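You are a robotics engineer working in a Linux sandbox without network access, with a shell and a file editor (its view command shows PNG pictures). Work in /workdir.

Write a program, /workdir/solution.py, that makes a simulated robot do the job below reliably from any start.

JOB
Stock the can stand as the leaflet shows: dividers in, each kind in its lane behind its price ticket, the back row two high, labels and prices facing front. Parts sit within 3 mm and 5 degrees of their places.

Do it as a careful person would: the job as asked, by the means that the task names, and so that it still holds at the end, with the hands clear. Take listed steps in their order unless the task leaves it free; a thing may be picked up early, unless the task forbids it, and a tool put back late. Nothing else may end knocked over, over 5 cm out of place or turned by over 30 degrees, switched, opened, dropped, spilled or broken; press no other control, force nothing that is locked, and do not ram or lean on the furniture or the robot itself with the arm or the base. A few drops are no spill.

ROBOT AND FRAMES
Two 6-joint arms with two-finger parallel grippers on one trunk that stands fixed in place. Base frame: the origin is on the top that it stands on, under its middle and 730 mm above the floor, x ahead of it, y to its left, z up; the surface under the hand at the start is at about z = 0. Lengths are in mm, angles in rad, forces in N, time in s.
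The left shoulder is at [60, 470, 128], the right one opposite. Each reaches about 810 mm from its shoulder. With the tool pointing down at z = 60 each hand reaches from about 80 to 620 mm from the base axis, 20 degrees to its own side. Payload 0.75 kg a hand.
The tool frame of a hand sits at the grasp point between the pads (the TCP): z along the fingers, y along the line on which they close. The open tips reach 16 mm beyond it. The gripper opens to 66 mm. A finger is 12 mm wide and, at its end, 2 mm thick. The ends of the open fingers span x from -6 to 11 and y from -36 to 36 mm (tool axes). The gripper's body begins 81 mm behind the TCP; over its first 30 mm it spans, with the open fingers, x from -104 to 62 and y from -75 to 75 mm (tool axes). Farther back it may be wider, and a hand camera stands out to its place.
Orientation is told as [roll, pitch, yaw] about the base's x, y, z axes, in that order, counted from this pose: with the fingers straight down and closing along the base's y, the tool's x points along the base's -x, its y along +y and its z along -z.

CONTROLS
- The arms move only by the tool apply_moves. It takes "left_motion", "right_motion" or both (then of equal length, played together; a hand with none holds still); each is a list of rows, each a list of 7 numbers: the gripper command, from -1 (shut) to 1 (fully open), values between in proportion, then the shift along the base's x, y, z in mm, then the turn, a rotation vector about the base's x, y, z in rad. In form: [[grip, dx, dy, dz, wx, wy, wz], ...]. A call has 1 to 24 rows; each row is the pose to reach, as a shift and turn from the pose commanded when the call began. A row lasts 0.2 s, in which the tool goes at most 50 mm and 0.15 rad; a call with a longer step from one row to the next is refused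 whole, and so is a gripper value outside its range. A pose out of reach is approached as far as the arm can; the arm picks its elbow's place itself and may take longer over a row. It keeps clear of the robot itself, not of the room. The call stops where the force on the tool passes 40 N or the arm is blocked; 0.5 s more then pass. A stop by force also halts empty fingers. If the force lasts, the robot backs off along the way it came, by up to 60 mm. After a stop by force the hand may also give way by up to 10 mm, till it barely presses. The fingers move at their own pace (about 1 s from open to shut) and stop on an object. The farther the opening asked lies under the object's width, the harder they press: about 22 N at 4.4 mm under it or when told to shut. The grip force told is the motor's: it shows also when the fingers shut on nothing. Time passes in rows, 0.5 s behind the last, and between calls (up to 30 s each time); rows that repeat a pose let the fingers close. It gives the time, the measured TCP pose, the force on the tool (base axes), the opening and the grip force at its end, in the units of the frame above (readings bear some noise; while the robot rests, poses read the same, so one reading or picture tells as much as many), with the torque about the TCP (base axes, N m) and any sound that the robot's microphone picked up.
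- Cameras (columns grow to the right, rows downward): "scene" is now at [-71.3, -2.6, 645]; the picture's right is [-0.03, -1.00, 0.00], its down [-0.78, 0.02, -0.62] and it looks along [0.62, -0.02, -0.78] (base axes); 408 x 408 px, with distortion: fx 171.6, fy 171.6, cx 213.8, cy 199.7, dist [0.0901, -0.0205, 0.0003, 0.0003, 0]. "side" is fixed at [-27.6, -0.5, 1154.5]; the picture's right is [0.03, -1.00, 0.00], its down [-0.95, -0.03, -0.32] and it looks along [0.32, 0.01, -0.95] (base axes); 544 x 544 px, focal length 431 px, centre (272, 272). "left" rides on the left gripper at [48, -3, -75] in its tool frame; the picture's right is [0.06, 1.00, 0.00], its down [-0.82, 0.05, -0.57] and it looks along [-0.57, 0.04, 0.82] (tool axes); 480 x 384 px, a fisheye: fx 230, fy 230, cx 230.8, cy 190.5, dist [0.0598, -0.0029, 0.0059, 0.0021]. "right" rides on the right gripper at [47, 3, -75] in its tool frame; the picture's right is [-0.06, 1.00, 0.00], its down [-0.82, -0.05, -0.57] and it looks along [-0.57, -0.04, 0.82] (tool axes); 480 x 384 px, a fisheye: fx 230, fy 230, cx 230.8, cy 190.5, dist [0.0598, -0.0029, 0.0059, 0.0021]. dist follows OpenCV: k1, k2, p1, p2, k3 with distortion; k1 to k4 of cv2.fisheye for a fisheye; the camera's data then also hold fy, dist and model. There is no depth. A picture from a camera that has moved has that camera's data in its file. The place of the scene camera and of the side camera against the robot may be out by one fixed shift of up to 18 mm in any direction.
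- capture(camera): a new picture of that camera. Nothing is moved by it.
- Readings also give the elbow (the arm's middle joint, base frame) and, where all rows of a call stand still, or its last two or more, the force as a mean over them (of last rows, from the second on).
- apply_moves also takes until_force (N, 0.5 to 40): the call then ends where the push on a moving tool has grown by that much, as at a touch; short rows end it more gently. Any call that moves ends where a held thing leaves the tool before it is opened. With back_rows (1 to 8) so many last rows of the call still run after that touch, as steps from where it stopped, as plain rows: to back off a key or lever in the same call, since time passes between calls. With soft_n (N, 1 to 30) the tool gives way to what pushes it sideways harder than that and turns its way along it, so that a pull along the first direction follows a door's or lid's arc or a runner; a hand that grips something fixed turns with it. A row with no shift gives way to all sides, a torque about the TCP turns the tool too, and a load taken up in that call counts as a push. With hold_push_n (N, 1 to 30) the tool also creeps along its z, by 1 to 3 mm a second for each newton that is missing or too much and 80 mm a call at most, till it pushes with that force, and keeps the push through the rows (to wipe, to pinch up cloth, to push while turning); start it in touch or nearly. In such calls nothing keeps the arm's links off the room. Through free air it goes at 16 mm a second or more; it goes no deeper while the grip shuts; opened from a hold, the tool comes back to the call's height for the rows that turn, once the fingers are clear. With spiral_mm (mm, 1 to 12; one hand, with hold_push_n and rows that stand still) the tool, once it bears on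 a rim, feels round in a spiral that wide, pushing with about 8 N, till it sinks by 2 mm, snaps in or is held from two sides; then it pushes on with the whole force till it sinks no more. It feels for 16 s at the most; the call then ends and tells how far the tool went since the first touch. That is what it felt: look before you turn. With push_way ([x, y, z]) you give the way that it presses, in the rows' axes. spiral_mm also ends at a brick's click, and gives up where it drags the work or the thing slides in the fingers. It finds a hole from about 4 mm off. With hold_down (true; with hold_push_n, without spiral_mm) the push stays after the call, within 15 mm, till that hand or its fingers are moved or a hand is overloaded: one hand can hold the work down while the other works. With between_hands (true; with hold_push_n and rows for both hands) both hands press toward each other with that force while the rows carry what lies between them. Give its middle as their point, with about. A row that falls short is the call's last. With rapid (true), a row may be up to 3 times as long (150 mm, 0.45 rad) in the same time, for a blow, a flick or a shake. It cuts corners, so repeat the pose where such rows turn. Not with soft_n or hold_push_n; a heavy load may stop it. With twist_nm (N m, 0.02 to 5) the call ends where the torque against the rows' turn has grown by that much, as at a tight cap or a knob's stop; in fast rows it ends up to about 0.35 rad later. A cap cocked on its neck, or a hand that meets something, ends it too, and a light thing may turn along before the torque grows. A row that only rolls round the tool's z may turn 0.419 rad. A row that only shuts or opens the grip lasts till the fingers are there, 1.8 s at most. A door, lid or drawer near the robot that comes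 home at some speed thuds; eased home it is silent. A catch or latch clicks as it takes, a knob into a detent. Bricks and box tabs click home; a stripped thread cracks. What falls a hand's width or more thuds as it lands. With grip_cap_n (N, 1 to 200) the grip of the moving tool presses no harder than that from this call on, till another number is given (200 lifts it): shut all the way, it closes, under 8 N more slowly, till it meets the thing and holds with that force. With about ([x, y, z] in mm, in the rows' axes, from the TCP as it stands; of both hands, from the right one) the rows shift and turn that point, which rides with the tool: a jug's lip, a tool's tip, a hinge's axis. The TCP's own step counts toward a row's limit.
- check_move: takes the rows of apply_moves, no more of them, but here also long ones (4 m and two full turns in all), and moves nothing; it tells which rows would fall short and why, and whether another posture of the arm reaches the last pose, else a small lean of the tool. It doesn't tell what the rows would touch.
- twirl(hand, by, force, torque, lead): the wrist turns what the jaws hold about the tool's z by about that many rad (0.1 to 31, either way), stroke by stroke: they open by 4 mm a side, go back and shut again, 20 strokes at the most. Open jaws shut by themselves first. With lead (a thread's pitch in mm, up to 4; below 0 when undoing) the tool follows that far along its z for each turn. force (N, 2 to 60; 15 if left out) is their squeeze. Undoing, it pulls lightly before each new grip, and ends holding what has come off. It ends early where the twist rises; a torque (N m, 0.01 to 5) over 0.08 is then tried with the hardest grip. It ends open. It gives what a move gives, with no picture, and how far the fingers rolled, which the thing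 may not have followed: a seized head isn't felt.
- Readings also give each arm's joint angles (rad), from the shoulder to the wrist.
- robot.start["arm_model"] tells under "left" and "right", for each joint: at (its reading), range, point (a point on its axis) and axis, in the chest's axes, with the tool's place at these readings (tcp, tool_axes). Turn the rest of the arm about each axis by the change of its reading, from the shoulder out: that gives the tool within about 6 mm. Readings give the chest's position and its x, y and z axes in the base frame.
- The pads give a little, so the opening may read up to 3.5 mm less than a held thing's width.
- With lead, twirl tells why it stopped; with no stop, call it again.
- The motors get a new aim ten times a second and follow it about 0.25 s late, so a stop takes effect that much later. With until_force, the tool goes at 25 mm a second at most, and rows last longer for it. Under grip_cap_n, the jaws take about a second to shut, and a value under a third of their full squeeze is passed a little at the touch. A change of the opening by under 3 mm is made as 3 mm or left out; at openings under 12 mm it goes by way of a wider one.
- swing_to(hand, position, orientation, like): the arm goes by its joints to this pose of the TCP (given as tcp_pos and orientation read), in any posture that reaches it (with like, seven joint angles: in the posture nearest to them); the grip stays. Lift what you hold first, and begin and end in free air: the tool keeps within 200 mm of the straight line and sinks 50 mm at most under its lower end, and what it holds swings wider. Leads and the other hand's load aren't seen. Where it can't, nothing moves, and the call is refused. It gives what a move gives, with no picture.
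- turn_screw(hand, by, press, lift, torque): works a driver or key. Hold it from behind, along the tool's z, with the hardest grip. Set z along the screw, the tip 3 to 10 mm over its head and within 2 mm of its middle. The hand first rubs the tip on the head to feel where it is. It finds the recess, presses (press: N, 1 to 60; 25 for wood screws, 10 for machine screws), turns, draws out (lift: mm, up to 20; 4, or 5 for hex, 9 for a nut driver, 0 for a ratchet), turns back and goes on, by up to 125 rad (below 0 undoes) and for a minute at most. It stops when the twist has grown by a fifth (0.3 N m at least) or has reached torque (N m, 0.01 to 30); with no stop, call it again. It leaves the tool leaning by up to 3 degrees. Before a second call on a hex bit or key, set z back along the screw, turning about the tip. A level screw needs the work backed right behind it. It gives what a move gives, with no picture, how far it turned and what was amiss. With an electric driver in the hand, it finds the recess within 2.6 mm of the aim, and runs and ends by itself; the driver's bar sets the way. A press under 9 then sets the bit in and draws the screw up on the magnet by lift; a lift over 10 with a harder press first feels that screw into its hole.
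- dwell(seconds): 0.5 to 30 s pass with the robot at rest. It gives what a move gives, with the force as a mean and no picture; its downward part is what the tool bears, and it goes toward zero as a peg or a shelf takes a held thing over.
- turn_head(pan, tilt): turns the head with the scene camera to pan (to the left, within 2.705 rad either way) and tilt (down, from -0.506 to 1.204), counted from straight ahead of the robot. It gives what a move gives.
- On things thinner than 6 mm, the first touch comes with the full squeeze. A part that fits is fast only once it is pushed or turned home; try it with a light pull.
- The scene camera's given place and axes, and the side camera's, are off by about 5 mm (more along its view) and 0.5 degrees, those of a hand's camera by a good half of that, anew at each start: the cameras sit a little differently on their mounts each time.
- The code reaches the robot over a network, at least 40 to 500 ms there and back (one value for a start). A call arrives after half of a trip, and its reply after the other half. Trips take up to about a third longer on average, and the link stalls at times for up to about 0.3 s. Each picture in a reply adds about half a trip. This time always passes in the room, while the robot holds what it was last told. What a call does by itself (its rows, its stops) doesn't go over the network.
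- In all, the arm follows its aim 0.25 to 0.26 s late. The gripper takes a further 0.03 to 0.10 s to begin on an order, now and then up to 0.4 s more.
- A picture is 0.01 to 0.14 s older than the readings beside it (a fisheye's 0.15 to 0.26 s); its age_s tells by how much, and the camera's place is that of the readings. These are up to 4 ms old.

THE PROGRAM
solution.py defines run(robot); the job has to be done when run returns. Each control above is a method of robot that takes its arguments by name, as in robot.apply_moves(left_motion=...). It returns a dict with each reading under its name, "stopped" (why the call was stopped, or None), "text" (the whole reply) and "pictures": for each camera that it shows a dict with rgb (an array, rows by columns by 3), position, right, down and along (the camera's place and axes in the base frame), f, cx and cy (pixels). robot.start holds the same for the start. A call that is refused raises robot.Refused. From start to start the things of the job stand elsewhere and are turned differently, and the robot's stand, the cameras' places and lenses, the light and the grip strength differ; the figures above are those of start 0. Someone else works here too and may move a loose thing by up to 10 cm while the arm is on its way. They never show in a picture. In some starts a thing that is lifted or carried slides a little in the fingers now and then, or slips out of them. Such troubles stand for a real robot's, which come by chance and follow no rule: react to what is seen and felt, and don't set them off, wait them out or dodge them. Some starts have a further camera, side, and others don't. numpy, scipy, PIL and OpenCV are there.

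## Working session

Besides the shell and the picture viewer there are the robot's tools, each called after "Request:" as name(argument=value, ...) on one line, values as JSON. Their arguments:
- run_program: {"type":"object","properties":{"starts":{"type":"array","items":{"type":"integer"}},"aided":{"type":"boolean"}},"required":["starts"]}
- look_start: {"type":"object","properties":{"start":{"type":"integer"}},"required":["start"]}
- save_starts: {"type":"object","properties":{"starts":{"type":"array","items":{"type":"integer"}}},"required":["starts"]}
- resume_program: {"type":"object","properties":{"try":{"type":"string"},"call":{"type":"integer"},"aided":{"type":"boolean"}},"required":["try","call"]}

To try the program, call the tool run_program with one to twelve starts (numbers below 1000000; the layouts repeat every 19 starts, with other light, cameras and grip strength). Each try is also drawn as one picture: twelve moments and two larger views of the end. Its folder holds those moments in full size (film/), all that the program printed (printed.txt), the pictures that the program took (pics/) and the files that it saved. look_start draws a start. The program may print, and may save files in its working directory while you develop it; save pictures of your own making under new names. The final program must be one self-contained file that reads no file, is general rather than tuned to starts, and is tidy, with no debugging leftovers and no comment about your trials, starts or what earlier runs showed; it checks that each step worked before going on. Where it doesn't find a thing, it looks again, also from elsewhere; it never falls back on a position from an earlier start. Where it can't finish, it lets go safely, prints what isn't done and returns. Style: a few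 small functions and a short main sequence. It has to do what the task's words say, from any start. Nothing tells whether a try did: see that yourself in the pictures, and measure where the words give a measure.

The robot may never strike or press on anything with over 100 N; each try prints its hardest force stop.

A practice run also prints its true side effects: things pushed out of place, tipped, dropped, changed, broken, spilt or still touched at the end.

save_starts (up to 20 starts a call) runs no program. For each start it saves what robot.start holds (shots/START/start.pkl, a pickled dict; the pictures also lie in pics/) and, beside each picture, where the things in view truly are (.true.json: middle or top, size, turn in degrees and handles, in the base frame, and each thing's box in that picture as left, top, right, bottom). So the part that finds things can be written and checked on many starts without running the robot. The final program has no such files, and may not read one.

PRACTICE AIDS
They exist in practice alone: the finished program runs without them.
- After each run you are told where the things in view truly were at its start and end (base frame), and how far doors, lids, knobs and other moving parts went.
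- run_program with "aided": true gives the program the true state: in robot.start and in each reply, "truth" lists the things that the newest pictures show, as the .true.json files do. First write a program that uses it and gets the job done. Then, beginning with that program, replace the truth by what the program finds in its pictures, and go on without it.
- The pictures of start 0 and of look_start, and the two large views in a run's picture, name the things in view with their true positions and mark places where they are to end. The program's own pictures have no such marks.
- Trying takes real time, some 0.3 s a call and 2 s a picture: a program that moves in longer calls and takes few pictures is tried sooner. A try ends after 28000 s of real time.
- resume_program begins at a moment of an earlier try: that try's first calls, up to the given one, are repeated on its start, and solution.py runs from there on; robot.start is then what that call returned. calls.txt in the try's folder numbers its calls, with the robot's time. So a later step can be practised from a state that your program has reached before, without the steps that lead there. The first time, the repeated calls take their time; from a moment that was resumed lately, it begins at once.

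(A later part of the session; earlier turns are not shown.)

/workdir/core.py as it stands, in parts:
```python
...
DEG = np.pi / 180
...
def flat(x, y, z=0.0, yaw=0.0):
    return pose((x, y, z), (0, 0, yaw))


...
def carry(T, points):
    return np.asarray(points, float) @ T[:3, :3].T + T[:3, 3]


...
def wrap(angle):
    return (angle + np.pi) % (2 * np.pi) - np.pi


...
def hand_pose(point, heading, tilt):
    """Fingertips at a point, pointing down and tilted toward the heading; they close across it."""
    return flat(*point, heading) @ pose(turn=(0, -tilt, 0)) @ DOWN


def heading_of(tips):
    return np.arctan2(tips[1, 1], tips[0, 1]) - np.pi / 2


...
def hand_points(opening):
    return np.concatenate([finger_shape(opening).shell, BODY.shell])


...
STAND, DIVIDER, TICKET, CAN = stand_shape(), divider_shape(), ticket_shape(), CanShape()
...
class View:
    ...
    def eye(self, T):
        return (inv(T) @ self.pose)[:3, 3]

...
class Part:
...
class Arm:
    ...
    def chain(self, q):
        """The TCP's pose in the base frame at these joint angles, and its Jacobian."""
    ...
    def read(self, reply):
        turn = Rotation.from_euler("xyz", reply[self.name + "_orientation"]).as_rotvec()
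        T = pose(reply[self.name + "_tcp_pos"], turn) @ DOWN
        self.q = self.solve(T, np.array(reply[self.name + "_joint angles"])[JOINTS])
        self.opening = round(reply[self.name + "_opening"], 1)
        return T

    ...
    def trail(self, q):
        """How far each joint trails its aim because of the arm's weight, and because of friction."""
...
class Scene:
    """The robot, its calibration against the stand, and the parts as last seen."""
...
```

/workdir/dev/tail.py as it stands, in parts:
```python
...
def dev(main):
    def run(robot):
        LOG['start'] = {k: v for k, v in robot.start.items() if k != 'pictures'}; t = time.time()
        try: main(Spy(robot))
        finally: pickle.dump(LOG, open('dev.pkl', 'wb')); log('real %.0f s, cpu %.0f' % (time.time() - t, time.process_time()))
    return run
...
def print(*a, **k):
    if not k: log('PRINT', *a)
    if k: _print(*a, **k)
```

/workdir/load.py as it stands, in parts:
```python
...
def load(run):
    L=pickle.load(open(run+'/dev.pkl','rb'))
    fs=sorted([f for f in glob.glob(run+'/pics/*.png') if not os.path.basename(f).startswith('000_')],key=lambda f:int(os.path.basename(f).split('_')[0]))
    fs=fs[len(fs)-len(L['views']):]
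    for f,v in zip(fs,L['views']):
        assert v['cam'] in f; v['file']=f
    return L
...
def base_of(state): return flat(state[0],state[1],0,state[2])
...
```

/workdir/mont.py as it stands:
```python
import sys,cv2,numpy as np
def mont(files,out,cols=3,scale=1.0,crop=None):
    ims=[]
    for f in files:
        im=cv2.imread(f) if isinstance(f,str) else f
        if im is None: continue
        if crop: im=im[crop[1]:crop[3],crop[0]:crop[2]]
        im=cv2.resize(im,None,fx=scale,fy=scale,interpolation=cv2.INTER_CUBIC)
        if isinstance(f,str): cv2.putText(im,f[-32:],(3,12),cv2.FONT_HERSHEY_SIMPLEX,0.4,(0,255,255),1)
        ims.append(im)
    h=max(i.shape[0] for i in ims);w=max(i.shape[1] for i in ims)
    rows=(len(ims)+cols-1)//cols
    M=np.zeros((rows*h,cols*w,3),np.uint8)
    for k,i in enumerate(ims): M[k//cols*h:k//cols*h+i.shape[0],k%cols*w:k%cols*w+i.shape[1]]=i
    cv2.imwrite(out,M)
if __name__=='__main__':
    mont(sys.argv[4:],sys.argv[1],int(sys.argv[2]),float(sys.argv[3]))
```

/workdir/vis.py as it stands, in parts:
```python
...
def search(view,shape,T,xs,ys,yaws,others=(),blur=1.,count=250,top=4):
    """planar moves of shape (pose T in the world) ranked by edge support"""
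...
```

```bash
cd /workdir && ./lg 026_start0 420 436 "look" 170; ./lg 026_start0 920 930 look 170; ./lg 026_start7 634 644 look 170; ./lg 026_start3 560 575 look 260
```

```text
[421] glide right [89. -144.5 162.9] miss [0.4 -0.5 1. -0.2 0. -0.2] op 66.1 F [5.5, 5.2, 0.1]
[422] sight green can True sup 0.64 amt 78 tint [56 68] pose [132. -101.6 53. 0. -0. -0.2] step [0.5 0.6 0.1 0. -0. 0. ] TRUE [427. -132. 97.] yaw -1 tilt 0 z 53.0
[422] label 0 match 0.99
[422] ===== blue can [131.4 102.3 52.9]
[422] PLAN blue can left head -45 tilt 20 from [90.6 335.9 4.6 -49. ] to [131.4 102.3 52.9 0. ]
[423] glide right [-42.2 -330.1 260. ] miss [-0.6 -0.2 0.1 0.1 -0.1 0. ] op 66.1 F [4.0, 2.4, 2.3]
[424] glide left [94.5 395.9 114.6] miss [0.1 1.1 -0.4 0.1 -0.1 0.2] op 66.1 F [-3.6, 0.6, 0.7]
[425] sight blue can True sup 0.72 amt 70 tint [50 57] pose [90.8 336.2 4.4 -0. -0.3 -49. ] step [0.2 0.3 -0.2 -0. -0. -0. ] TRUE [387. 305. 48.] yaw -50 tilt 0 z 4.0
[425] label 0 match 0.87
[425] TAKE
[426] glide left [90.5 336.3 104.4] miss [0.9 1.4 0.3 -0.1 0.2 0. ] op 66.1 F [-2.3, 1.3, 0.7]
[427] sight blue can True sup 0.59 amt 116 tint [48 56] pose [91. 335.3 3.4 -0.1 -0.3 -49. ] step [0.2 -0.9 -1. -0. 0. -0. ] TRUE [387. 305. 48.] yaw -50 tilt 0 z 4.0
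[429] glide left [90.7 335.5 66.4] miss [-0.8 -1.7 -0.1 0.1 -0.1 -0. ] op 61.9 F [-5.6, 0.7, 1.6]
[430] nudge [0.7 1.5] did [0.7 2.8 -1. 0.3 0. 0.2] at [90.7 336.6 65.3] Fz 1.4
[432] glide left [90.5 336.3 98.1] miss [-0.4 -0. 0.4 0.2 -0.1 -0.3] op 52.1 F [3.0, -1.2, -5.1]
[433] hold sup 0.64 amt 137 op 52.1 step [0.2 0.1 -0.1 -0. -0.3 0. ] pose [88.7 335.4 37.4 -0.2 -0.2 -49.3] TRUE [385. 305. 81.] yaw -50 tilt 0 z 37.0
[433] label 0 match 1.03
[433] PUT
[434] TEXT ['stopped in row 6 (left hand): the held thing left the tool; the commanded pose is now the measured one']
[434] PRINT the blue can is not in the left hand
[434] WITHDRAW
[436] glide left [49.8 194.8 170. ] miss [-0.3 -0.1 -5.1 0.3 0.5 -0.2] op 10.1 F [3.8, -3.4, -1.0]
[920] glide right [149.1 -350.7 105. ] miss [1.1 0. -0.6 0.2 -0.1 -0.2] op 66.1 F [-2.4, 0.2, 0.3]
[921] sight green can True sup 0.58 amt 124 tint [54 60] pose [149.5 -349.5 4.2 0.9 -0.8 -35. ] step [-0.8 0.5 -0.7 -0. 0. -0. ] 
[923] nudge [-1.7 0.3] did [-1.5 0.3 -0.5 -0.1 0.3 0.4] at [148.9 -350.3 103.5] Fz 0.2
[924] glide right [148.3 -350.2 67.2] miss [-0.7 0.6 -1.4 0. 0.1 0. ] op 61.9 F [-2.9, -1.1, 0.0]
[926] glide right [147.8 -349.7 98.7] miss [0.2 0.4 1.6 0.1 -0.1 -0.2] op 52.1 F [4.3, 0.5, -3.3]
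[927] hold sup 0.59 amt 135 op 52.1 step [0.4 -0.4 -0.2 0.2 0.6 -0.1] pose [149.4 -349.8 38.8 0.1 -0.7 -35.1] 
[927] label -1 match 1.06
[927] PUT
[928] TEXT ['stopped in row 6 (right hand): the held thing left the tool; the commanded pose is now the measured one']
[928] PRINT the green can is not in the right hand
[928] WITHDRAW
[930] glide right [87.5 -227.3 174.6] miss [-0.4 0.4 -1.5 0.1 0.4 0.4] op 10.1 F [5.2, 6.0, 2.3]
[634] sight red can True sup 0.78 amt 92 tint [65 72] pose [-75.5 81.6 -0.5 0. -0. -30. ] step [0.4 0.7 0.1 0. 0. 0. ] TRUE [220. 1. 44.] yaw -30 tilt 0 z 0.0
[634] label 0 match 1.06
[634] TAKE
[635] glide right [-75.5 81.6 99.5] miss [-0.2 1. 0.4 0.1 0.1 0. ] op 66.0 F [-1.2, -3.7, 1.0]
[636] sight red can True sup 0.77 amt 122 tint [55 60] pose [-76.1 81.3 -0.6 0. -0. -30. ] step [-0.6 -0.3 -0.1 0. -0. -0. ] TRUE [220. 1. 44.] yaw -30 tilt 0 z 0.0
[638] glide right [-76.1 81.3 62.4] miss [0.5 -0.8 -0.8 -0.3 -0.3 0.2] op 62.0 F [-0.2, -5.3, 1.0]
[640] glide right [-76. 80.2 94.3] miss [-1. -0.1 0.9 0.1 0.3 0. ] op 52.2 F [1.4, 3.5, -4.9]
[641] hold sup 0.77 amt 137 op 52.2 step [0.4 0.2 -1.1 -0.3 0.1 0.1] pose [-77.1 79.3 33.9 -0.1 0.3 -30.1] TRUE [219. -1. 78.] yaw -30 tilt 0 z 34.0
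[641] label 0 match 1.08
[641] PUT
[642] TEXT ['stopped in row 5 (right hand): the held thing left the tool; the commanded pose is now the measured one']
[642] PRINT the red can is not in the right hand
[642] WITHDRAW
[644] glide right [-7.3 5.1 198.1] miss [-0.4 -1.2 -3.4 -0.5 0.2 -0.2] op 10.0 F [2.7, 4.9, -0.2]
[561] glide left [-2.6 390. 260. ] miss [1.2 0.8 -0. -0.1 -0.1 -0.3] op 66.0 F [2.0, -1.9, -1.2]
[562] glide right [-60. -130. 200.] miss [-1.1 0. -1.8 -0. 0.4 -0. ] op 66.0 F [0.9, -3.3, -0.2]
[564] glide right [-60. -40. 200.] miss [0.5 -0.6 -1.3 -0.2 0.3 -0.1] op 66.0 F [-1.5, -6.3, -2.9]
[565] ===== yellow can [131.4 34.1 136.9]
[565] PLAN yellow can right head 60 tilt 28 from [-33.2 -399.5 5.1 30. ] to [131.4 34.1 136.9 0. ]
[566] glide right [-33.4 -459.3 115.1] miss [-1.2 0. 0.4 -0. 0.3 0.3] op 66.0 F [-0.3, -0.8, 2.3]
[567] sight yellow can True sup 0.57 amt 95 tint [71 72] pose [-34.6 -397.9 3.8 -0.2 -0.1 30. ] step [-1.3 1.6 -1.3 0. 0. -0. ] TRUE [213. -428. 48.] yaw 30 tilt 0 z 4.0
[567] label 0 match 0.84
[567] TAKE
[568] glide right [-34.8 -397.7 103.8] miss [1.6 -0.3 -0.1 -0. -0.3 -0.2] op 66.0 F [3.1, 0.4, 0.3]
[569] sight yellow can True sup 0.72 amt 125 tint [56 56] pose [-34.1 -397.6 3.4 -0.2 -0.1 30. ] step [0.5 0.3 -0.4 0.1 0. 0. ] TRUE [213. -428. 48.] yaw 30 tilt 0 z 4.0
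[571] TEXT ["right hand out of reach, approached as far as the arm can: row 4 (row 4: the arm would meet the robot's body; short by 7.0 mm and 0.0 rad)"]
[571] glide right [-34.3 -397.5 66.4] miss [0.1 -0.1 8.9 0. -0.2 0.2] op 61.9 F [-0.5, 0.1, 4.0]
[572] TEXT ["right hand out of reach, approached as far as the arm can: row 1 (row 1: the arm would meet the robot's body; short by 5.0 mm and 0.035 rad)"]
[572] dip 7.1 did [-0.1 0.2 -0.1 0. 0. -0.1] at [-34.2 -397.4 75.3] Fz 2.1
[573] dip 7.1 did [-0.2 0.2 -0.3 0.1 0. 0.1] at [-34.5 -397.2 75. ] Fz 3.3
[574] dip 6.8 did [-0.1 0.1 -0.4 0.1 0.1 -0.1] at [-34.6 -397.1 74.6] Fz 3.5
[574] PRINT the right hand does not get to where it is sent
[574] WITHDRAW
```

```bash
cd /workdir && python3 mont.py v/a.png 3 0.9 runs/026_start0/film/08_1264s.png runs/026_start0/film/11_2191s.png runs/026_start7/film/11*.png && python3 -c "
import cv2; print(cv2.imread('/workdir/v/a.png').shape)"; python3 -c "
import pickle,numpy as np
np.set_printoptions(precision=2,suppress=True)
L=pickle.load(open('/workdir/runs/026_start0/dev.pkl','rb')); m=L['start']['arm_model']['right']
for k in m: print(k,np.array(m[k]).tolist())"
```

```text
(360, 1728, 3)
at [0.63303, -0.14905, 0.0, 1.31039, 0.0007, 1.9881, 0.63111]
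range [[-3.05433, 3.05433], [-1.81514, 1.22173], [0.0, 0.0], [0.03491, 3.10669], [-3.05433, 3.05433], [-1.8326, 2.19911], [-3.05433, 3.05433]]
point [[60.0, -470.0, -48.0], [60.0, -470.0, 0.0], [60.0, -470.0, 0.0], [71.6, -461.5, 305.6], [219.5, -353.0, 385.2], [293.5, -298.7, 425.0], [292.8, -299.1, 320.2]]
axis [[0.0, 0.0, 1.0], [-0.5916, 0.8063, 0.0], [0.0, 0.0, 0.0], [-0.5916, 0.8063, 0.0], [0.7396, 0.5427, 0.398], [-0.5918, 0.8061, 0.0006], [-0.0068, -0.0043, -1.0]]
slides [False, False, False, False, False, False, False]
tcp [292.2, -299.6, 225.2]
tool_axes [[-1.0, -0.0013, 0.006], [-0.0014, 1.0, -0.0043], [-0.006, -0.0043, -1.0]]
```

View /workdir/v/a.png

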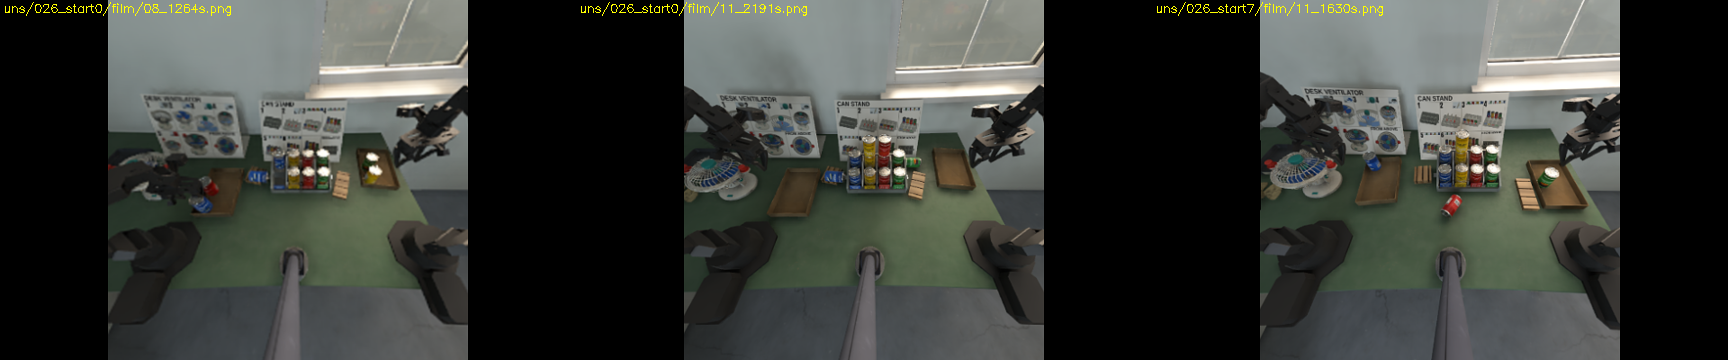

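```bash
cd /workdir && cat > t60.py <<'E'
from load import *
import re
# things that moved without being handled; nearness of grasps to own base
for run in sorted(glob.glob('runs/01[5-8]_*')+glob.glob('runs/02[3-6]_*')):
    try: L=pickle.load(open(run+'/dev.pkl','rb')); txt=open(run+'/dev.txt').read()
    except Exception as e: continue
    first=int(re.search(r'\[(\d+) \d+s\] TAKE',txt)[1]) if 'TAKE' in txt else 999
    t0=L['start'].get('truth') or []
    P0=[(t['name'],np.array(t['centre'])) for t in t0]; ev=[]
    for r in L['views']:
        if r['call']>first+3: break
        for t in r['truth'] or []:
            if not any(n==t['name'] and np.linalg.norm(c-t['centre'])<3 for n,c in P0):
                P0.append((t['name'],np.array(t['centre'])))
    cnt=collections.Counter(n for n,c in P0)
    over={n:c for n,c in cnt.items() if c>(1 if 'ticket' in n else 3)}
    nw=[l[:60] for l in txt.split('\n') if 'not where' in l]
    if over or nw: print(run[5:],over,nw[:4])
E
python3 t60.py; grep -il "moved\|someone" runs/026_start*/printed.txt runs/018_start*/printed.txt | head; head -c 600 runs/026_start7/printed.txt; python3 -c "
import pickle
L=pickle.load(open('/workdir/runs/026_start0/dev.pkl','rb')); print(L['start']['truth'][0]); print(set(t['name'] for v in L['views'] for t in v['truth'] or []))"
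```

```text
016_start4 {} ['[242 476s] PRINT the yellow ticket is not where it was', '[369 720s] PRINT the red ticket is not where it was', '[397 769s] PRINT the red ticket is not where it was', '[397 769s] TROUBLE the red ticket is not where it was']
018_start0 {} ['[534 966s] PRINT the red can is not where it was', '[1167 1883s] PRINT the blue can is not where it was']
018_start1 {} ['[628 1239s] PRINT the blue can is not where it was', '[715 1376s] PRINT the blue can is not where it was', '[754 1441s] PRINT the blue can is not where it was', '[912 1710s] PRINT the red can is not where it was']
018_start10 {} ['[451 747s] PRINT the green can is not where it was', '[723 1107s] PRINT the yellow can is not where it was', '[854 1268s] PRINT the red can is not where it was', '[1061 1508s] PRINT the red can is not where it was']
018_start11 {} ['[746 1345s] PRINT the blue can is not where it was', '[845 1499s] PRINT the blue can is not where it was', '[1054 1821s] PRINT the green can is not where it was', '[1093 1881s] PRINT the green can is not where it was']
018_start14 {} ['[1012 1814s] PRINT the blue can is not where it was']
018_start3 {} ['[820 1493s] PRINT the red can is not where it was', '[896 1604s] PRINT the red can is not where it was']
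018_start4 {} ['[882 1492s] PRINT the yellow can is not where it was', '[1091 1799s] PRINT the green can is not where it was']
018_start5 {} ['[162 315s] PRINT the white divider is not where it was', '[199 401s] PRINT the white divider is not where it was', '[236 486s] PRINT the white divider is not where it was', '[416 871s] PRINT the white divider is not where it was']
018_start6 {} ['[423 766s] PRINT the red can is not where it was', '[754 1223s] PRINT the yellow can is not where it was', '[950 1470s] PRINT the red can is not where it was']
018_start7 {} ['[781 1320s] PRINT the blue can is not where it was', '[876 1451s] PRINT the yellow can is not where it was']
018_start8 {} ['[680 1175s] PRINT the blue can is not where it was', '[888 1454s] PRINT the blue can is not where it was', '[976 1592s] PRINT the red can is not where it was', '[1096 1758s] PRINT the red can is not where it was']
018_start9 {} ['[802 1285s] PRINT the yellow can is not where it was']
023_start4 {} ['[421 626s] TROUBLE the green can is not where it was']
024_start11 {} ['[436 754s] TROUBLE the yellow can is not where it was']
024_start4 {} ['[713 1150s] TROUBLE the green can is not where it was']
{'name': 'divider', 'centre': [401.0, 224.0, 52.0], 'size': [6.0, 140.0, 90.0], 'yaw': -102.0, 'tilt': 0, 'foot_top_z': [7.0, 97.0]}
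{'baked beans can', 'blue price ticket', 'divider', 'green price ticket', 'pineapple can', 'yellow price ticket', 'tomato paste can', 'herring can', 'red price ticket'}
```

```bash
cd /workdir && cat > t61.py <<'E'
from load import *
import re
out=[]
class R: pass
for run in sorted(glob.glob('runs/018_*')+glob.glob('runs/026_*')):
    L=pickle.load(open(run+'/dev.pkl','rb')); txt=open(run+'/dev.txt').read(); b=base_of(L['state'])
    for m in re.finditer(r'\[(\d+) \d+s\] PLAN (\w+) (\w+) (\w+) head (\S+) tilt (\S+) from \[([^\]]*)\]',txt):
        if m[3]!='can': continue
        x,y,z,yaw=map(float,m[7].split()); T=flat(x,y,z,yaw*DEG)@hand_pose((0,0,63),float(m[5])*DEG,float(m[6])*DEG)
        s=carry(b,(60,470 if m[4]=='left' else -470,128)); P=carry(T,hand_points(62.0)); w=carry(T,(0,0,-215))-s
        cam=carry(T,(60,0,-100))
        out.append((np.hypot(*w[:2]),np.hypot(*(P-s)[:,:2].T).min(),np.hypot(*(cam-s)[:2]),cam[2],np.linalg.norm(w),run[5:],m[1],m[5],m[6],'MEET' if re.search(r'\[(%s) \d+s\] TEXT.*meet'%'|'.join(str(int(m[1])+k) for k in range(9)),txt) else ''))
for o in sorted(out)[:16]: print('out %.0f hand %.0f cam %.0f z %.0f stretch %.0f'%o[:5],*o[5:])
E
python3 t61.py; grep -h "meet" runs/0[12]*/dev.txt | cut -c1-50 | wc -l; grep -l "meet" runs/0[012]*/dev.txt; cat t9.py
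```

```text
out 109 hand 76 cam 94 z 142 stretch 180 018_start11 709 -15 20 
out 115 hand 100 cam 130 z 116 stretch 164 018_start0 501 -75 35 
out 119 hand 50 cam 124 z 116 stretch 166 018_start11 432 -75 35 
out 120 hand 93 cam 103 z 142 stretch 187 018_start14 932 -45 20 
out 121 hand 89 cam 104 z 141 stretch 186 026_start1 463 -30 20 
out 125 hand 74 cam 134 z 116 stretch 171 026_start1 304 -75 35 
out 126 hand 66 cam 127 z 130 stretch 183 018_start3 563 -75 28 
out 127 hand 74 cam 136 z 116 stretch 172 018_start1 331 -75 35 
out 128 hand 57 cam 119 z 143 stretch 192 018_start3 647 0 20 
out 129 hand 57 cam 133 z 116 stretch 174 018_start4 773 0 35 
out 132 hand 94 cam 117 z 142 stretch 195 026_start3 461 -60 20 
out 135 hand 64 cam 140 z 116 stretch 179 018_start3 680 30 35 
out 136 hand 97 cam 137 z 129 stretch 189 018_start14 849 -75 28 
out 150 hand 107 cam 151 z 128 stretch 198 018_start8 652 0 28 
out 150 hand 84 cam 157 z 117 stretch 191 018_start14 582 -90 35 
out 151 hand 128 cam 152 z 127 stretch 198 026_start6 415 -45 28 
26
runs/018_start3/dev.txt
runs/026_start3/dev.txt
# offline dry run of the planner on all layouts
from load import *
import types,time,sys
LAY=pickle.load(open('layouts.pkl','rb'))
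def mk(s):
    base,P=LAY[s]; st=pickle.load(open(f'shots/{s}/start.pkl','rb')); sc=Scene(types.SimpleNamespace(start=st)); sc.state[:2]=base[:2,3]
    sc.parts=[Part(SH[n],k,T) for n,k,T in P]
    def get(k): return [p for p in sc.parts if p.shape is CAN and p.colour==k]
    b,r,y,g=map(get,('blue','red','yellow','green'))
    def add(k,a,b_,c,yaw): sc.parts.append(Part(CAN,k,flat(*(a.pose+b_.pose-c.pose)[:3,3],yaw)))
    b.sort(key=lambda p:p.pose[0,3]); r.sort(key=lambda p:-p.pose[1,3]); y.sort(key=lambda p:p.pose[0,3]); g.sort(key=lambda p:p.pose[0,3])
    add('red',b[0],r[1],r[0],yaw_of(r[1].pose)+.3); add('yellow',y[0],y[1],g[1],yaw_of(y[0].pose)-.3); add('green',g[0],y[1],g[1],yaw_of(g[0].pose)+.3)
    return sc
if __name__=='__main__':
  for s in map(int,sys.argv[1:]) if len(sys.argv)>1 else LAY:
    sc=mk(s); out=[]; t=time.time()
    for shape,colour,place in layout():
        ch=None; o=colour[0]+shape.name[0]
        for i in range(4):
            parts=[p for p in sc.parts if (p.shape,p.colour,p.placed)==(shape,colour,False)]
            try: part,arm,grasp,target=plan(sc,[ch] if ch else parts,place)
            except Trouble: o+=' FAIL'; part=ch or parts[0]; part.pose=place; break
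            o+=':%s%.0f/%.0f'%(arm.name[0].upper(),heading_of(grasp)/DEG,np.degrees(np.arccos(-grasp[2,2])))+'/%.0f'%np.linalg.norm(arm.wrist(target@grasp)); part.pose=target; ch=part
            if target is place: break
        part.placed=True; out.append(o)
    print(s,'%.0fs'%(time.time()-t),*out)
```

```bash
cd /workdir && cat > t61.py <<'E'
from load import *
import re
out=[]
for run in sorted(glob.glob('runs/018_*')+glob.glob('runs/026_*')):
    L=pickle.load(open(run+'/dev.pkl','rb')); txt=open(run+'/dev.txt').read(); b=base_of(L['state'])
    meets=[int(x) for x in re.findall(r'\[(\d+) \d+s\] TEXT.*meet',txt)]
    for m in re.finditer(r'\[(\d+) \d+s\] PLAN (\w+) (\w+) (\w+) head (\S+) tilt (\S+) from \[([^\]]*)\]',txt):
        if m[3]!='can': continue
        x,y,z,yaw=map(float,m[7].split()); T=flat(x,y,z,yaw*DEG)@hand_pose((0,0,63),float(m[5])*DEG,float(m[6])*DEG)
        s=carry(b,(60,470 if m[4]=='left' else -470,128)); P=carry(T,hand_points(62.0)); w=carry(T,(0,0,-215))-s
        d=np.hypot(*(P-s)[:,:2].T); roll=wrap(heading_of(T)-np.arctan2(w[1],w[0]))
        out.append((d.min(),P[d.argmin(),2],np.hypot(*w[:2]),np.linalg.norm(w),np.hypot(*(T[:2,3]-s[:2])),roll/DEG,run[5:],m[1],m[5],m[6],'MEET' if any(0<k-int(m[1])<12 for k in meets) else ''))
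for i,o in enumerate(sorted(out)):
    if i<14 or o[-1]: print('hand %.0f z %.0f out %.0f stretch %.0f tips %.0f roll %.0f'%o[:6],*o[6:])
E
python3 t61.py; grep  "meet" runs/018_start3/dev.txt | cut -c1-200 | head -3; ls runs/026_start3/pics | sed -n '175,185p'; grep -n "^5[67][0-9]" runs/026_start3/calls.txt | head -14 | cut -c1-200
```

```text
hand 50 z 141 out 119 stretch 166 tips 191 roll -76 018_start11 432 -75 35 
hand 57 z 141 out 129 stretch 174 tips 195 roll 79 018_start4 773 0 35 
hand 57 z 171 out 128 stretch 192 tips 182 roll 53 018_start3 647 0 20 
hand 64 z 141 out 135 stretch 179 tips 200 roll -79 018_start3 680 30 35 
hand 66 z 157 out 126 stretch 183 tips 201 roll -56 018_start3 563 -75 28 
hand 74 z 141 out 127 stretch 172 tips 218 roll -59 018_start1 331 -75 35 
hand 74 z 141 out 125 stretch 171 tips 218 roll -57 026_start1 304 -75 35 
hand 75 z 172 out 161 stretch 207 tips 157 roll 111 018_start3 369 60 28 MEET
hand 75 z 172 out 161 stretch 207 tips 156 roll 111 026_start3 610 60 28 MEET
hand 75 z 171 out 161 stretch 207 tips 157 roll 111 026_start3 655 60 28 MEET
hand 76 z 171 out 109 stretch 180 tips 180 roll 22 018_start11 709 -15 20 
hand 76 z 172 out 161 stretch 208 tips 157 roll 111 026_start3 700 60 28 MEET
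hand 76 z 154 out 171 stretch 207 tips 157 roll 118 026_start3 745 60 35 MEET
hand 76 z 154 out 171 stretch 207 tips 157 roll 118 026_start3 791 60 35 MEET
hand 76 z 171 out 163 stretch 208 tips 157 roll 112 026_start3 565 60 28 MEET
hand 94 z 141 out 169 stretch 213 tips 200 roll 88 018_start3 366 45 28 MEET
[375 789s] TEXT ["right hand out of reach, approached as far as the arm can: row 4 (row 4: the arm would meet the robot's body; short by 4.0 mm and 0.0 rad)"]
[376 790s] TEXT ["right hand out of reach, approached as far as the arm can: row 1 (row 1: the arm would meet the robot's body; short by 6.0 mm and 0.035 rad)"]
[377 791s] TEXT ["right hand out of reach, approached as far as the arm can: row 1 (row 1: the arm would meet the robot's body; short by 6.0 mm and 0.035 rad)"]
356_left.json
356_left.png
358_left.json
358_left.png
364_left.json
364_left.png
367_left.json
367_left.png
374_left.json
374_left.png
383_left.json
560:560 1219.5 s capture
561:561 1223.9 s apply_moves
562:562 1227.3 s apply_moves
563:563 1227.7 s capture
564:564 1230.4 s apply_moves
565:565 1230.8 s capture
566:566 1236.4 s apply_moves
567:567 1236.7 s capture
568:568 1239.5 s apply_moves
569:569 1239.8 s capture
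570:570 1241.8 s apply_moves
571:571 1243.4 s apply_moves
572:572 1244.4 s apply_moves
573:573 1246.2 s apply_moves
```

```bash
cd /workdir
cat gath.py gath2.py t51.py mklab2.py t53.py; ls -la cans.pkl strips.pkl
```

```text
# gathers can fits with true yaw -> unwrapped colour strips (cans.pkl)
from load import *
import sys
Z=np.arange(6,83,1.0); out=[]
outward=-np.stack([np.cos(TURNS),np.sin(TURNS),0*TURNS],1)
for run in sorted(sum([glob.glob(f'runs/{r}_*') for r in sys.argv[2:]],[])):
    try: L=load(run)
    except Exception as e: print(run,'skip'); continue
    n=0
    for r in L['views']:
        if 'mount' not in r or not r['truth']: continue
        fs=[f for f in r['fits'] if f['shape']=='CAN']
        if not fs or len(fs)>2: continue
        f=fs[0]
        if f['support']<0.55 or f['amount']<60: continue
        base=base_of(r['state']); c=carry(f['pose'],(0,0,44))
        ts=[t for t in r['truth'] if t['name'] in KINDS and np.linalg.norm(carry(base,t['centre'])-c)<22 and t['tilt']<3]
        if len(ts)!=1: continue
        t=ts[0]; yaw=np.radians(t['yaw']+90)+r['state'][2]
        held=bool(r.get('held'))
        if held and n and out[-1]['held'] and np.linalg.norm(out[-1]['T'][:3,3]-f['pose'][:3,3])<40: continue
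        T=f['pose']@flat(0,0,0,yaw-yaw_of(f['pose']))
        out.append(dict(run=run,call=r['call'],colour=KINDS[t['name']],T=T,held=held,rec=r)); n+=1
    print(run,n,end='; ')
for o in out:
    v=view(o['rec']); T=o['T']
    if o['held']: v.in_hand=v.in_hand[:1]
    else: v.around=[a for a in v.around if not(a[1] is CAN and np.linalg.norm(a[2][:3,3]-T[:3,3])<20)]
    pts=outward*LABEL_RADIUS+Z[:,None,None]*(0,0,1); s=v.eye(T)-pts; d=np.linalg.norm(s,axis=2)
    facing=(s*outward).sum(2)/d; seen=v.shows(T,pts.reshape(-1,3)).reshape(len(Z),-1)
    o['rgb']=sample(v.rgb,v.pixels(T,pts)); o['w']=(seen*np.maximum(facing-0.2,0)*(150/d)**2).astype(np.float32)
    o['rec']={k:x for k,x in o['rec'].items() if k not in('truth','fits')}
pickle.dump(out,open(sys.argv[1],'wb'))
# tone strips of cans: close views (cans.pkl) and survey views -> strips.pkl
from load import *
Z=np.arange(6,83,1.0); outward=-np.stack([np.cos(TURNS),np.sin(TURNS),0*TURNS],1)
def strip(v,T,but=None):
    pts=outward*LABEL_RADIUS+Z[:,None,None]*(0,0,1); s=v.eye(T)-pts; d=np.linalg.norm(s,axis=2)
    facing=(s*outward).sum(2)/d; seen=v.shows(T,pts.reshape(-1,3),but).reshape(len(Z),-1)
    return dict(tones=sample(v.tones,v.pixels(T,pts)).astype(np.float16),seen=seen,facing=facing[40].astype(np.float32),dist=d[40].astype(np.float32))
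out=[]
for o in pickle.load(open('cans.pkl','rb')):
    v=view(o['rec']); T=o['T']
    if o['held']: v.in_hand=v.in_hand[:1]
    else: v.around=[a for a in v.around if not(a[1] is CAN and np.linalg.norm(a[2][:3,3]-T[:3,3])<20)]
    out.append(dict(strip(v,T),run=o['run'],call=o['call'],colour=o['colour'],kind='held' if o['held'] else 'close'))
for run in sorted(glob.glob('runs/018_*')+glob.glob('runs/016_*')):
    L=load(run); R=[r for r in L['views'] if 'mount' in r]
    k=next(i for i,r in enumerate(R) if len(r['around'])>5); F=[Part(SH[s],c,P) for s,P,g,c in R[k]['around'] if s in SH and s!='STAND']
    tr={}
    for r in R[:k]:
        for t in r['truth'] or []:
            if t['name'] in KINDS: tr[tuple(t['centre'])]=t
    base=base_of(R[k]['state']); V=[view(r) for r in R[k-16:k]]
    for v in V: v.around+=[(p,p.shape,p.pose,1.0) for p in F]
    for i,p in enumerate(F):
        ts=[t for t in tr.values() if p.shape is CAN and np.linalg.norm(carry(base,t['centre'])-carry(p.pose,(0,0,44)))<22]
        if len(ts)!=1: continue
        T=flat(*p.pose[:3,3],np.radians(ts[0]['yaw']+90)+R[k]['state'][2])
        for v in V:
            s=strip(v,T,p)
            if (s['seen']*(s['facing']>.2)).sum()>800: out.append(dict(s,run=run,call=i,colour=p.colour,kind='survey'))
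pickle.dump(out,open('strips.pkl','wb')); print(collections.Counter((o['kind'],o['colour']) for o in out))
from t49 import *
B3=((68,77),(46,55),(22,34)); B4=((68,77),(46,55),(27,35),(17,25))
insp=set()
for run in {o['run'] for o in D}:
    for l in open(run+'/dev.txt'):
        if ' label ' in l: insp.add((run,int(l[1:].split()[0])))
def two(o,B,blank,chans):
    r=[bands(o,B,blank,c) for c in chans]; return np.vstack([x[0] for x in r]),np.vstack([x[1] for x in r])
def match2(S,rows,noise,sig):
    ink=np.array([np.interp(TURNS,TURNS[::3],list(map(int,row)),period=2*np.pi) for row in rows],np.float32)
    turned=np.array([np.roll(ink,shift,1) for shift in range(-180,180)]); both=seen=known=1e-9
    K=np.exp(-.5*(wrap(TURNS[:,None]-TURNS)/(sig*DEG))**2).astype(np.float32)
    for level,weight in S:
        weight=weight.astype(np.float32); tot=weight@K+1e-6
        level=level-(level*weight)@K/tot; model=turned-((turned*weight).reshape(-1,360)@K).reshape(turned.shape)/tot
        both,seen=both+(weight*level*model).sum((1,2)),seen+(weight*(level**2+noise)).sum(); known=known+(weight*(model**2+0.05)).sum((1,2))
    m=both/np.sqrt(seen*known); k=m.argmax(); far=np.abs((np.arange(360)-k+180)%360-180)>15
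    return k-180,m.max(),m[far].max()
if __name__=='__main__':
  for B,blank,chans,sig in (B3,(60,64),['bright','pale'],999),(B3,(60,64),['bright','pale'],20),(B4,(60,64),['bright','pale'],20),(B4,(60,64),['pale'],20):
    print(len(B),chans,sig); LAB={}
    for c in HUES:
        d=[o for o in D if o['colour']==c]; S=[two(o,B,blank,chans) for o in d]; LAB[c]=rows=build(S); o=c.ljust(7)
        G=collections.defaultdict(list)
        for s,x in zip(S,d):
            if x['kind']=='survey': G[x['run'],x['call']].append(s)
        for name,I in ('insp',[[s] for s,x in zip(S,d) if x['kind']=='close' and (x['run'],x['call']) in insp]),('held',[[s] for s,x in zip(S,d) if x['kind']=='held']),('surv',G.values()):
            E=np.array([match2(s,rows,.0004,sig) for s in I]); bad=abs(E[:,0])>6
            o+=' | %s bad %d (%.2f) p95 %.0f min %.2f p50 %.2f'%(name,bad.sum(),max(E[bad,1],default=0),np.percentile(abs(E[:,0]),95),*np.percentile(E[~bad,1],(0,50)))
        print('  ',o)
    pickle.dump(LAB,open('lab_%d_%s.pkl'%(len(B),'_'.join(chans)),'wb'))
import pickle
LAB=pickle.load(open('lab_3_bright_pale.pkl','rb'))
s='''

# ---------------------------------------------------------------- reading which way a can's label faces

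# Each label once around the can in steps of 3 degrees, its front in the middle:
# the brightness of its three bands (brand, name, picture), then their paleness.
LABELS = {
'''
for c,rows in LAB.items(): s+=f'    "{c}": (\n'+''.join(f'        "{r}",\n' for r in rows)+'    ),\n'
open('src/36_inks.py','w').write(s+'}\n')
from load import *
R=collections.defaultdict(list)
for o in pickle.load(open('cans.pkl','rb'))[::2]:
    v=view(o['rec']); T=o['T']
    if o['held']: v.in_hand=v.in_hand[:1]
    else: v.around=[a for a in v.around if not(a[1] is CAN and np.linalg.norm(a[2][:3,3]-T[:3,3])<20)]
    p=Part(CAN,o['colour'],T); t=label_turn([v],p,T@flat(0,0,0,-4*DEG))/DEG; m=label_turn.match
    t2=label_turn([v],p,T@flat(0,0,0,-60*DEG))/DEG
    R[o['colour'],o['held']].append((t-4,m,t2-60,label_turn.match))
for k,E in sorted(R.items()):
    E=np.array(E); ok=E[:,1]>.56; print(k,len(E),'read',ok.sum(),'err mean %.1f sd %.1f max %.0f'%(E[ok,0].mean(),E[ok,0].std(),abs(E[ok,0]).max()),'| far: right',(abs(E[:,2])<4).sum(),'unread',(E[:,3]<=.56).sum(),'wrong',((abs(E[:,2])>=4)&(E[:,3]>.56)).sum())
-rw-r--r-- 1 agent agent 180784975 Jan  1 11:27 cans.pkl
-rw-r--r-- 1 agent agent 350455792 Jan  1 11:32 strips.pkl
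```

```bash
cd /workdir && cat t49.py | head -40; (nohup sh -c "python3 gath.py cans.pkl 015 016 018 019 023 024 026 && sed -i \"s#glob.glob('runs/018_\*')+#glob.glob('runs/018_*')+glob.glob('runs/026_*')+#\" gath2.py && python3 gath2.py" > gath.log 2>&1 &) ; ./lg 026_start8 640 700 "look|nudge" 150 | head -70
```

```text
from load import *
D=pickle.load(open('strips.pkl','rb'))
def bands(o,B,blank,chan):
    x=o['tones'].astype(np.float32); w=np.maximum(o['facing']-.2,0)*(150/o['dist'])**2
    ref=x[blank[0]-6:blank[1]-5].mean(0); cr=np.hypot(ref[:,1],ref[:,2])
    pale=1-np.hypot(x[...,1],x[...,2])/(cr+.05); br=x[...,0]-ref[:,0]
    dist=np.linalg.norm(x-ref,axis=2)
    y={'bright':br,'pale':pale,'both':pale+np.abs(br),'dist':dist,'rel':dist/(cr+.1)}[chan]
    l=np.array([y[a-6:b-5].mean(0) for a,b in B]); s=np.array([o['seen'][a-6]&o['seen'][b-6] for a,b in B])
    return l,s*w*(o['seen'][blank[0]-6]&o['seen'][blank[1]-6])
def build(S):
    l=np.array([s[0] for s in S]); w=np.array([s[1] for s in S])**2
    m=(l*w).sum(0)/(w.sum(0)+1e-6)
    for _ in range(3):
        ww=w/(1+((l-m)/0.1)**2); m=(l*ww).sum(0)/(ww.sum(0)+1e-7)
    blank=np.median(m[:,np.r_[75:115,245:272]],1,keepdims=True); m=np.where(w.sum(0)>2e-3,m-blank,0)
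    m=(m+np.roll(m,1,1)*.7+np.roll(m,-1,1)*.7)[:,::3]/2.4
    lo,hi=m.min(),m.max(); u=(hi-lo)/9; z=round(-lo/u)
    return [''.join(str(int(np.clip(round(x/u)+z,0,9))) for x in row) for row in m]
def match(S,rows,noise):
    ink=np.array([np.interp(TURNS,TURNS[::3],list(map(int,row)),period=2*np.pi) for row in rows])
    turned=np.array([np.roll(ink,shift,1) for shift in range(-180,180)]); both=seen=known=1e-9
    for level,weight in S:
        share=weight/(weight.sum(1,keepdims=True)+1e-9); level=level-(level*share).sum(1,keepdims=True)
        model=turned-(turned*share).sum(2,keepdims=True)
        both,seen=both+(weight*level*model).sum((1,2)),seen+(weight*(level**2+noise)).sum(); known=known+(weight*(model**2+0.05)).sum((1,2))
    m=both/np.sqrt(seen*known); k=m.argmax(); far=np.abs((np.arange(360)-k+180)%360-180)>15
    return k-180,m.max(),m[far].max()
if __name__=='__main__':
  B3=((68,77),(46,55),(22,34)); B4=((68,77),(46,55),(26,34),(16,24))
  for B,blank,chan in (B3,(60,64),'bright'),(B4,(60,64),'pale'),(B4,(60,64),'both'),(B4,(60,64),'dist'),(B4,(62,66),'dist'),(B3,(60,64),'dist'):
    print(len(B),blank,chan)
    for c in HUES:
        d=[o for o in D if o['colour']==c]; S=[bands(o,B,blank,chan) for o in d]; rows=build(S); o=c.ljust(7)
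        E=np.array([match([s],rows,.0004) for s,x in zip(S,d) if x['kind']=='close'])
        o+=' close n%d bad %d p50 %.0f p95 %.0f max %d match p5 %.2f p50 %.2f rival p95 %.2f'%(len(E),(abs(E[:,0])>6).sum(),*np.percentile(abs(E[:,0]),(50,95,100)),*np.percentile(E[:,1],(5,50)),np.percentile(E[:,2],95))
        G=collections.defaultdict(list)
        for s,x in zip(S,d):
            if x['kind']=='survey': G[x['run'],x['call']].append(s)
        E=np.array([match(g,rows,.0004) for g in G.values()]); o+=' | survey n%d bad %d p90 %.0f match p5 %.2f'%(len(E),(abs(E[:,0])>8).sum(),np.percentile(abs(E[:,0]),90),np.percentile(E[:,1],5))
[640] glide left [131.3 34.6 209.9] miss [0.5 -1.3 0.3 -0.2 0.1 -0.1] op 52.0 F [4.0, -6.0, -2.8]
[641] hold sup 0.69 amt 130 op 52.0 step [-0.1 0.5 -0. -0.3 -0.1 0.2] pose [131.2 32.8 148.7 -0.3 0. -0.1] 
[641] sight yellow can glimpse sup 0.83 amt 41 tint [22 38] pose [131.5 34.4 53.1 0. 0. -0.1] step [-0. -0.3 0. 0. 0. 0. ] TRUE [427. 4. 97.] yaw 1 ti
[647] dip 3.1 did [-0.5 -1.5 -8.3 0.4 0.6 -0. ] at [130.8 33.7 142.5 0.5 0.4 -0.1] Fz -3.3
[648] dip -3.6 did [0.6 0.4 3.1 -0.1 -0.3 -0. ] at [131.4 34.1 145.6 0.4 0.1 -0.1] Fz -1.7
[649] dip 9.7 did [-0.3 -0.7 -4.2 0.1 0.3 -0. ] at [131.1 33.4 141.4 0.5 0.4 -0.2] Fz 2.3
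[650] glide left [131.3 34.4 209.8] miss [-0.3 0.7 -0.6 0.3 0.2 0.3] op 52.0 F [2.8, -3.3, -4.4]
[651] hold sup 0.69 amt 130 op 52.0 step [-0.3 0.3 0.2 -0.1 -0.1 0.1] pose [130.1 34.9 147.7 0.1 0.3 0.2] 
[651] sight yellow can glimpse sup 0.89 amt 36 tint [31 47] pose [131.5 34.6 53.1 0. 0. -0.1] step [0. 0.2 0. -0. 0. -0. ] TRUE [427. 4. 97.] yaw 1 ti
[654] dip 2.9 did [-1. 0.4 -3.6 0.3 0.3 -0.3] at [131.3 36. 146.9 0.2 -0.1 -0.1] Fz 2.4
[656] dip -3.8 did [0.1 0.6 6.9 -0.4 -0.4 -0. ] at [129.8 36.7 149. 0.1 0.2 -0.1] Fz -2.1
[658] dip 3.0 did [0.5 -0.8 -7.4 0.6 0.5 -0. ] at [131.9 34.7 143.2 0.2 0.4 0.3] Fz -5.9
[659] dip 7.3 did [1.5 -1. -5. 0.4 0.1 0.2] at [133.4 33.7 138.2 0.5 0.5 0.5] Fz -2.6
[660] hold sup 0.76 amt 130 op 52.0 step [-0.3 0.3 0.2 -0.1 -0.2 0.1] pose [132.7 33.4 138.3 0.3 0.5 0.3] 
[660] NEST yellow can True [1.3 -0.7 1.4 0.3 0.5 0.3]
[660] LET_GO
[662] glide left [133.9 32.9 238.9] miss [-0.5 0.2 -0.3 -0.1 0. -0.1] op 62.0 F [-5.5, 8.0, -3.2]
[664] glide left [90.1 75.6 246.9] miss [0.4 1. 1.8 -0.1 -0.3 -0.1] op 66.0 F [4.4, -5.4, 0.2]
[665] sight yellow can True sup 0.71 amt 74 tint [62 72] pose [133.4 31.6 136.4 -0.3 0.3 0.3] step [0.7 -1.8 -0.5 -0.3 0.3 -0. ] 
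[665] label -1 match 0.73
[665] PLAN yellow can left head -45 tilt 35 from [133.4 31.6 136.4 -0.7] to [131.4 34.1 136.9 0. ]
[666] glide left [91.8 74.9 246.4] miss [-0.2 -0. -2.1 0.3 0.2 0.1] op 66.0 F [-2.7, 5.4, -2.9]
[667] sight yellow can True sup 0.76 amt 75 tint [62 72] pose [133.9 31.1 136.2 -0.3 0.3 -0.7] step [0.5 -0.5 -0.3 0. -0.1 0. ] 
[667] label 0 match 0.72
[667] TAKE
[668] glide left [134.2 31.5 236.2] miss [-1.5 -0.6 0.1 0.1 -0.2 -0.3] op 66.0 F [-4.3, 4.0, -0.7]
[669] sight yellow can True sup 0.71 amt 103 tint [56 64] pose [132.5 33.5 136.9 0.2 0.3 -0.7] step [-1.3 2.3 0.7 0.5 -0. -0. ] 
[672] glide left [132.8 33.3 199.9] miss [0.4 -0.8 2.5 -0.1 0. 0.1] op 62.0 F [4.9, -6.8, 0.7]
[674] glide left [133.1 32.5 235.8] miss [-0.9 -1. -1.7 -0.2 0.4 -0.2] op 52.0 F [-4.6, 5.7, -3.3]
[675] hold sup 0.68 amt 130 op 52.0 step [-0.8 0.6 -0.9 -0.3 -0.1 0.2] pose [130.7 32.2 169.6 0.2 0.3 -0.9] 
[675] label 1 match 0.68
[675] PUT
[676] glide left [131.8 33.5 229.6] miss [1.6 -0.4 4.3 -0.3 -0.5 0.2] op 52.0 F [6.7, -9.5, 0.6]
[677] hold sup 0.70 amt 130 op 52.0 step [-0. 0.5 0. -0.3 -0. 0.2] pose [132.7 33.3 169.4 -0.4 -0.4 0.1] 
[678] glide left [131.9 33.9 212.6] miss [-0.4 -0.2 2.5 -0.3 0. 0.2] op 52.0 F [3.4, -1.5, -4.2]
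[679] hold sup 0.71 amt 130 op 52.0 step [-0.1 0.5 0. -0.2 -0.1 0.2] pose [130.5 33.6 150.8 -0.4 0. 0.1] 
[679] sight yellow can glimpse sup 0.85 amt 38 tint [18 32] pose [131.6 34.3 53.1 0. 0. -0.1] step [0.1 -0.2 0. 0. 0. 0. ] TRUE [427. 4. 97.] yaw 1 ti
[680] dip 3.1 did [0.8 0.2 -5.4 0.4 0.2 0.1] at [131.3 33.8 145.4 0.1 0.3 0.2] Fz -3.5
[682] dip -3.7 did [-0.4 0.2 8.8 -0.7 -0.4 0.1] at [131.5 35.7 151. 0.1 -0.3 0. ] Fz -1.0
[683] dip 3.3 did [-1.1 -0.7 -6.2 0.5 0.4 0.1] at [130.4 34.9 144.9 0.6 0.1 0.1] Fz -1.8
[685] dip 8.1 did [0.5 -1.9 -2.5 -0. 0.3 0.1] at [131.3 33.1 141.6 0.8 0.3 -0.4] Fz 3.8
[686] glide left [132. 33.7 212.5] miss [1.4 0.5 3.5 -0.6 -0.3 0. ] op 52.0 F [8.5, -10.5, 1.9]
[687] hold sup 0.71 amt 130 op 52.0 step [0.3 0.3 -0.3 -0.1 0.3 0.1] pose [131.9 34.2 151.6 -0.5 0.1 0. ] 
[687] sight yellow can glimpse sup 0.82 amt 40 tint [15 28] pose [131.5 34.3 53.1 0. 0. -0.1] step [-0.1 -0. 0. 0. 0. 0. ] TRUE [427. 4. 97.] yaw 1 ti
[688] dip 3.8 did [0.8 0.7 -7.9 0.8 0.3 0.1] at [132.7 34.9 143.7 0.3 0.4 0.2] Fz -4.7
[690] dip -2.9 did [-0.2 1.3 3.5 -0. -0.2 -0. ] at [130.7 35.1 146.8 0.2 0.5 -0.2] Fz -6.2
[691] dip 10.9 did [-0.6 -0.8 -5.5 0.2 0.5 0.2] at [130.1 34.3 141.3 0.4 1. 0.1] Fz 3.3
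[692] glide left [132. 33.6 212.5] miss [-1.9 0.3 1.9 -0. 0.1 -0.2] op 52.0 F [-0.6, -1.3, -6.1]
[693] hold sup 0.71 amt 130 op 52.0 step [0. 0.3 -0.1 -0.1 0.1 0.1] pose [128.4 34.7 150.4 0. 0.2 -0.2] 
[693] sight yellow can glimpse sup 0.86 amt 35 tint [20 34] pose [131.4 34.4 53.2 0. 0. -0.1] step [-0.1 0.1 0. 0. 0. 0. ] TRUE [427. 4. 97.] yaw 1 ti
[695] dip 5.3 did [-0.4 0.6 -11. 1. 0.8 0. ] at [131.9 34.9 142.5 0.7 0.4 0.3] Fz -2.0
[696] dip -3.5 did [-0.1 -0.5 8.3 -0.8 -0.5 0.1] at [131.9 34.4 150.8 -0.1 -0.2 0.4] Fz 2.6
[697] dip 3.2 did [0.2 0.2 -5.6 0.4 0.2 0.2] at [132.1 34.6 145.2 0.3 0.1 0.5] Fz 0.6
[699] dip -2.9 did [0.6 -0.1 3.4 -0.5 -0.2 0.3] at [130.9 34.5 146.7 0.3 0.1 -0.2] Fz -4.9
[700] dip 10.8 did [1. 0.1 -5.6 0.5 0. -0.3] at [131.9 34.5 141.1 0.7 0.1 -0.5] Fz 2.0
```

```bash
cd /workdir && cat > t62.py <<'E'
from load import *
import types
for run in sorted(glob.glob('runs/026_*')):
    L=pickle.load(open(run+'/dev.pkl','rb')); s=int(run.split('start')[1]); st=pickle.load(open(f'shots/{s}/start.pkl','rb')); sc=Scene(types.SimpleNamespace(start=st)); o=run[-6:]
    for arm in sc.arms:
        M=[m for m in L['moves'] if m['arm']==arm.name]; R=[]; last=0
        for m in M:
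            dq=m['q']-m['q0']; dA=m['aims'][-1]-m['q0']-m['lag0']; s_=np.sign(dA[1])
            arm.held=Part(CAN,'',np.eye(4)) if m['held'] and m['opening']>40 else None
            w,f=arm.trail(m['q']); dw=w-arm.trail(m['q0'])[0]; lead0=m['lag0'][1]-arm.trail(m['q0'])[0][1]
            if abs(dq).max()<0.15 and lead0*s_<-0.5*f[1] and dq[1]*s_>0.003 and len(m['aims'])<=4:
                R.append((s_*(dA[1]-dw[1]-dq[1])/2/f[1],s_,f[1],arm.chain(m['q'])[1][2,1]))
        R=np.array(R)
        if len(R): o+=' | %s n%d up %.2f+-%.2f'%(arm.name,len(R),np.median(R[R[:,1]*R[:,3]>0,0]),np.std(R[R[:,1]*R[:,3]>0,0]))+' down %.2f+-%.2f'%(np.median(R[R[:,1]*R[:,3]<0,0]),np.std(R[R[:,1]*R[:,3]<0,0]))
    print(o)
E
python3 t62.py 2>&1 | grep -v Warn | tail -9; cat gath.log | tail -c 300
```

```text
  ret = ret.dtype.type(ret / rcount)
start0 | left n19 up 0.90+-0.05 down 0.97+-0.10 | right n16 up 0.83+-0.03 down 0.98+-0.13
start1 | left n107 up 0.88+-0.04 down 0.90+-0.12 | right n15 up 0.90+-0.03 down 0.87+-0.11
start3 | left n11 up 0.71+-0.06 down 0.88+-0.12 | right n5 up nan+-nan down 0.93+-0.07
start4 | left n45 up 0.96+-0.07 down 1.17+-0.16 | right n153 up 0.84+-0.10 down 1.06+-0.18
start5 | left n4 up 0.92+-0.00 down 0.75+-0.06 | right n323 up 0.88+-0.08 down 1.09+-0.16
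start6 | left n94 up 0.92+-0.07 down 1.06+-0.19 | right n13 up 0.80+-0.02 down 0.97+-0.15
start7 | left n5 up 0.93+-0.07 down 1.03+-0.15 | right n9 up 0.96+-0.06 down 0.89+-0.04
start8 | left n155 up 0.86+-0.08 down 0.91+-0.17 | right n15 up 0.87+-0.06 down 0.87+-0.13
```

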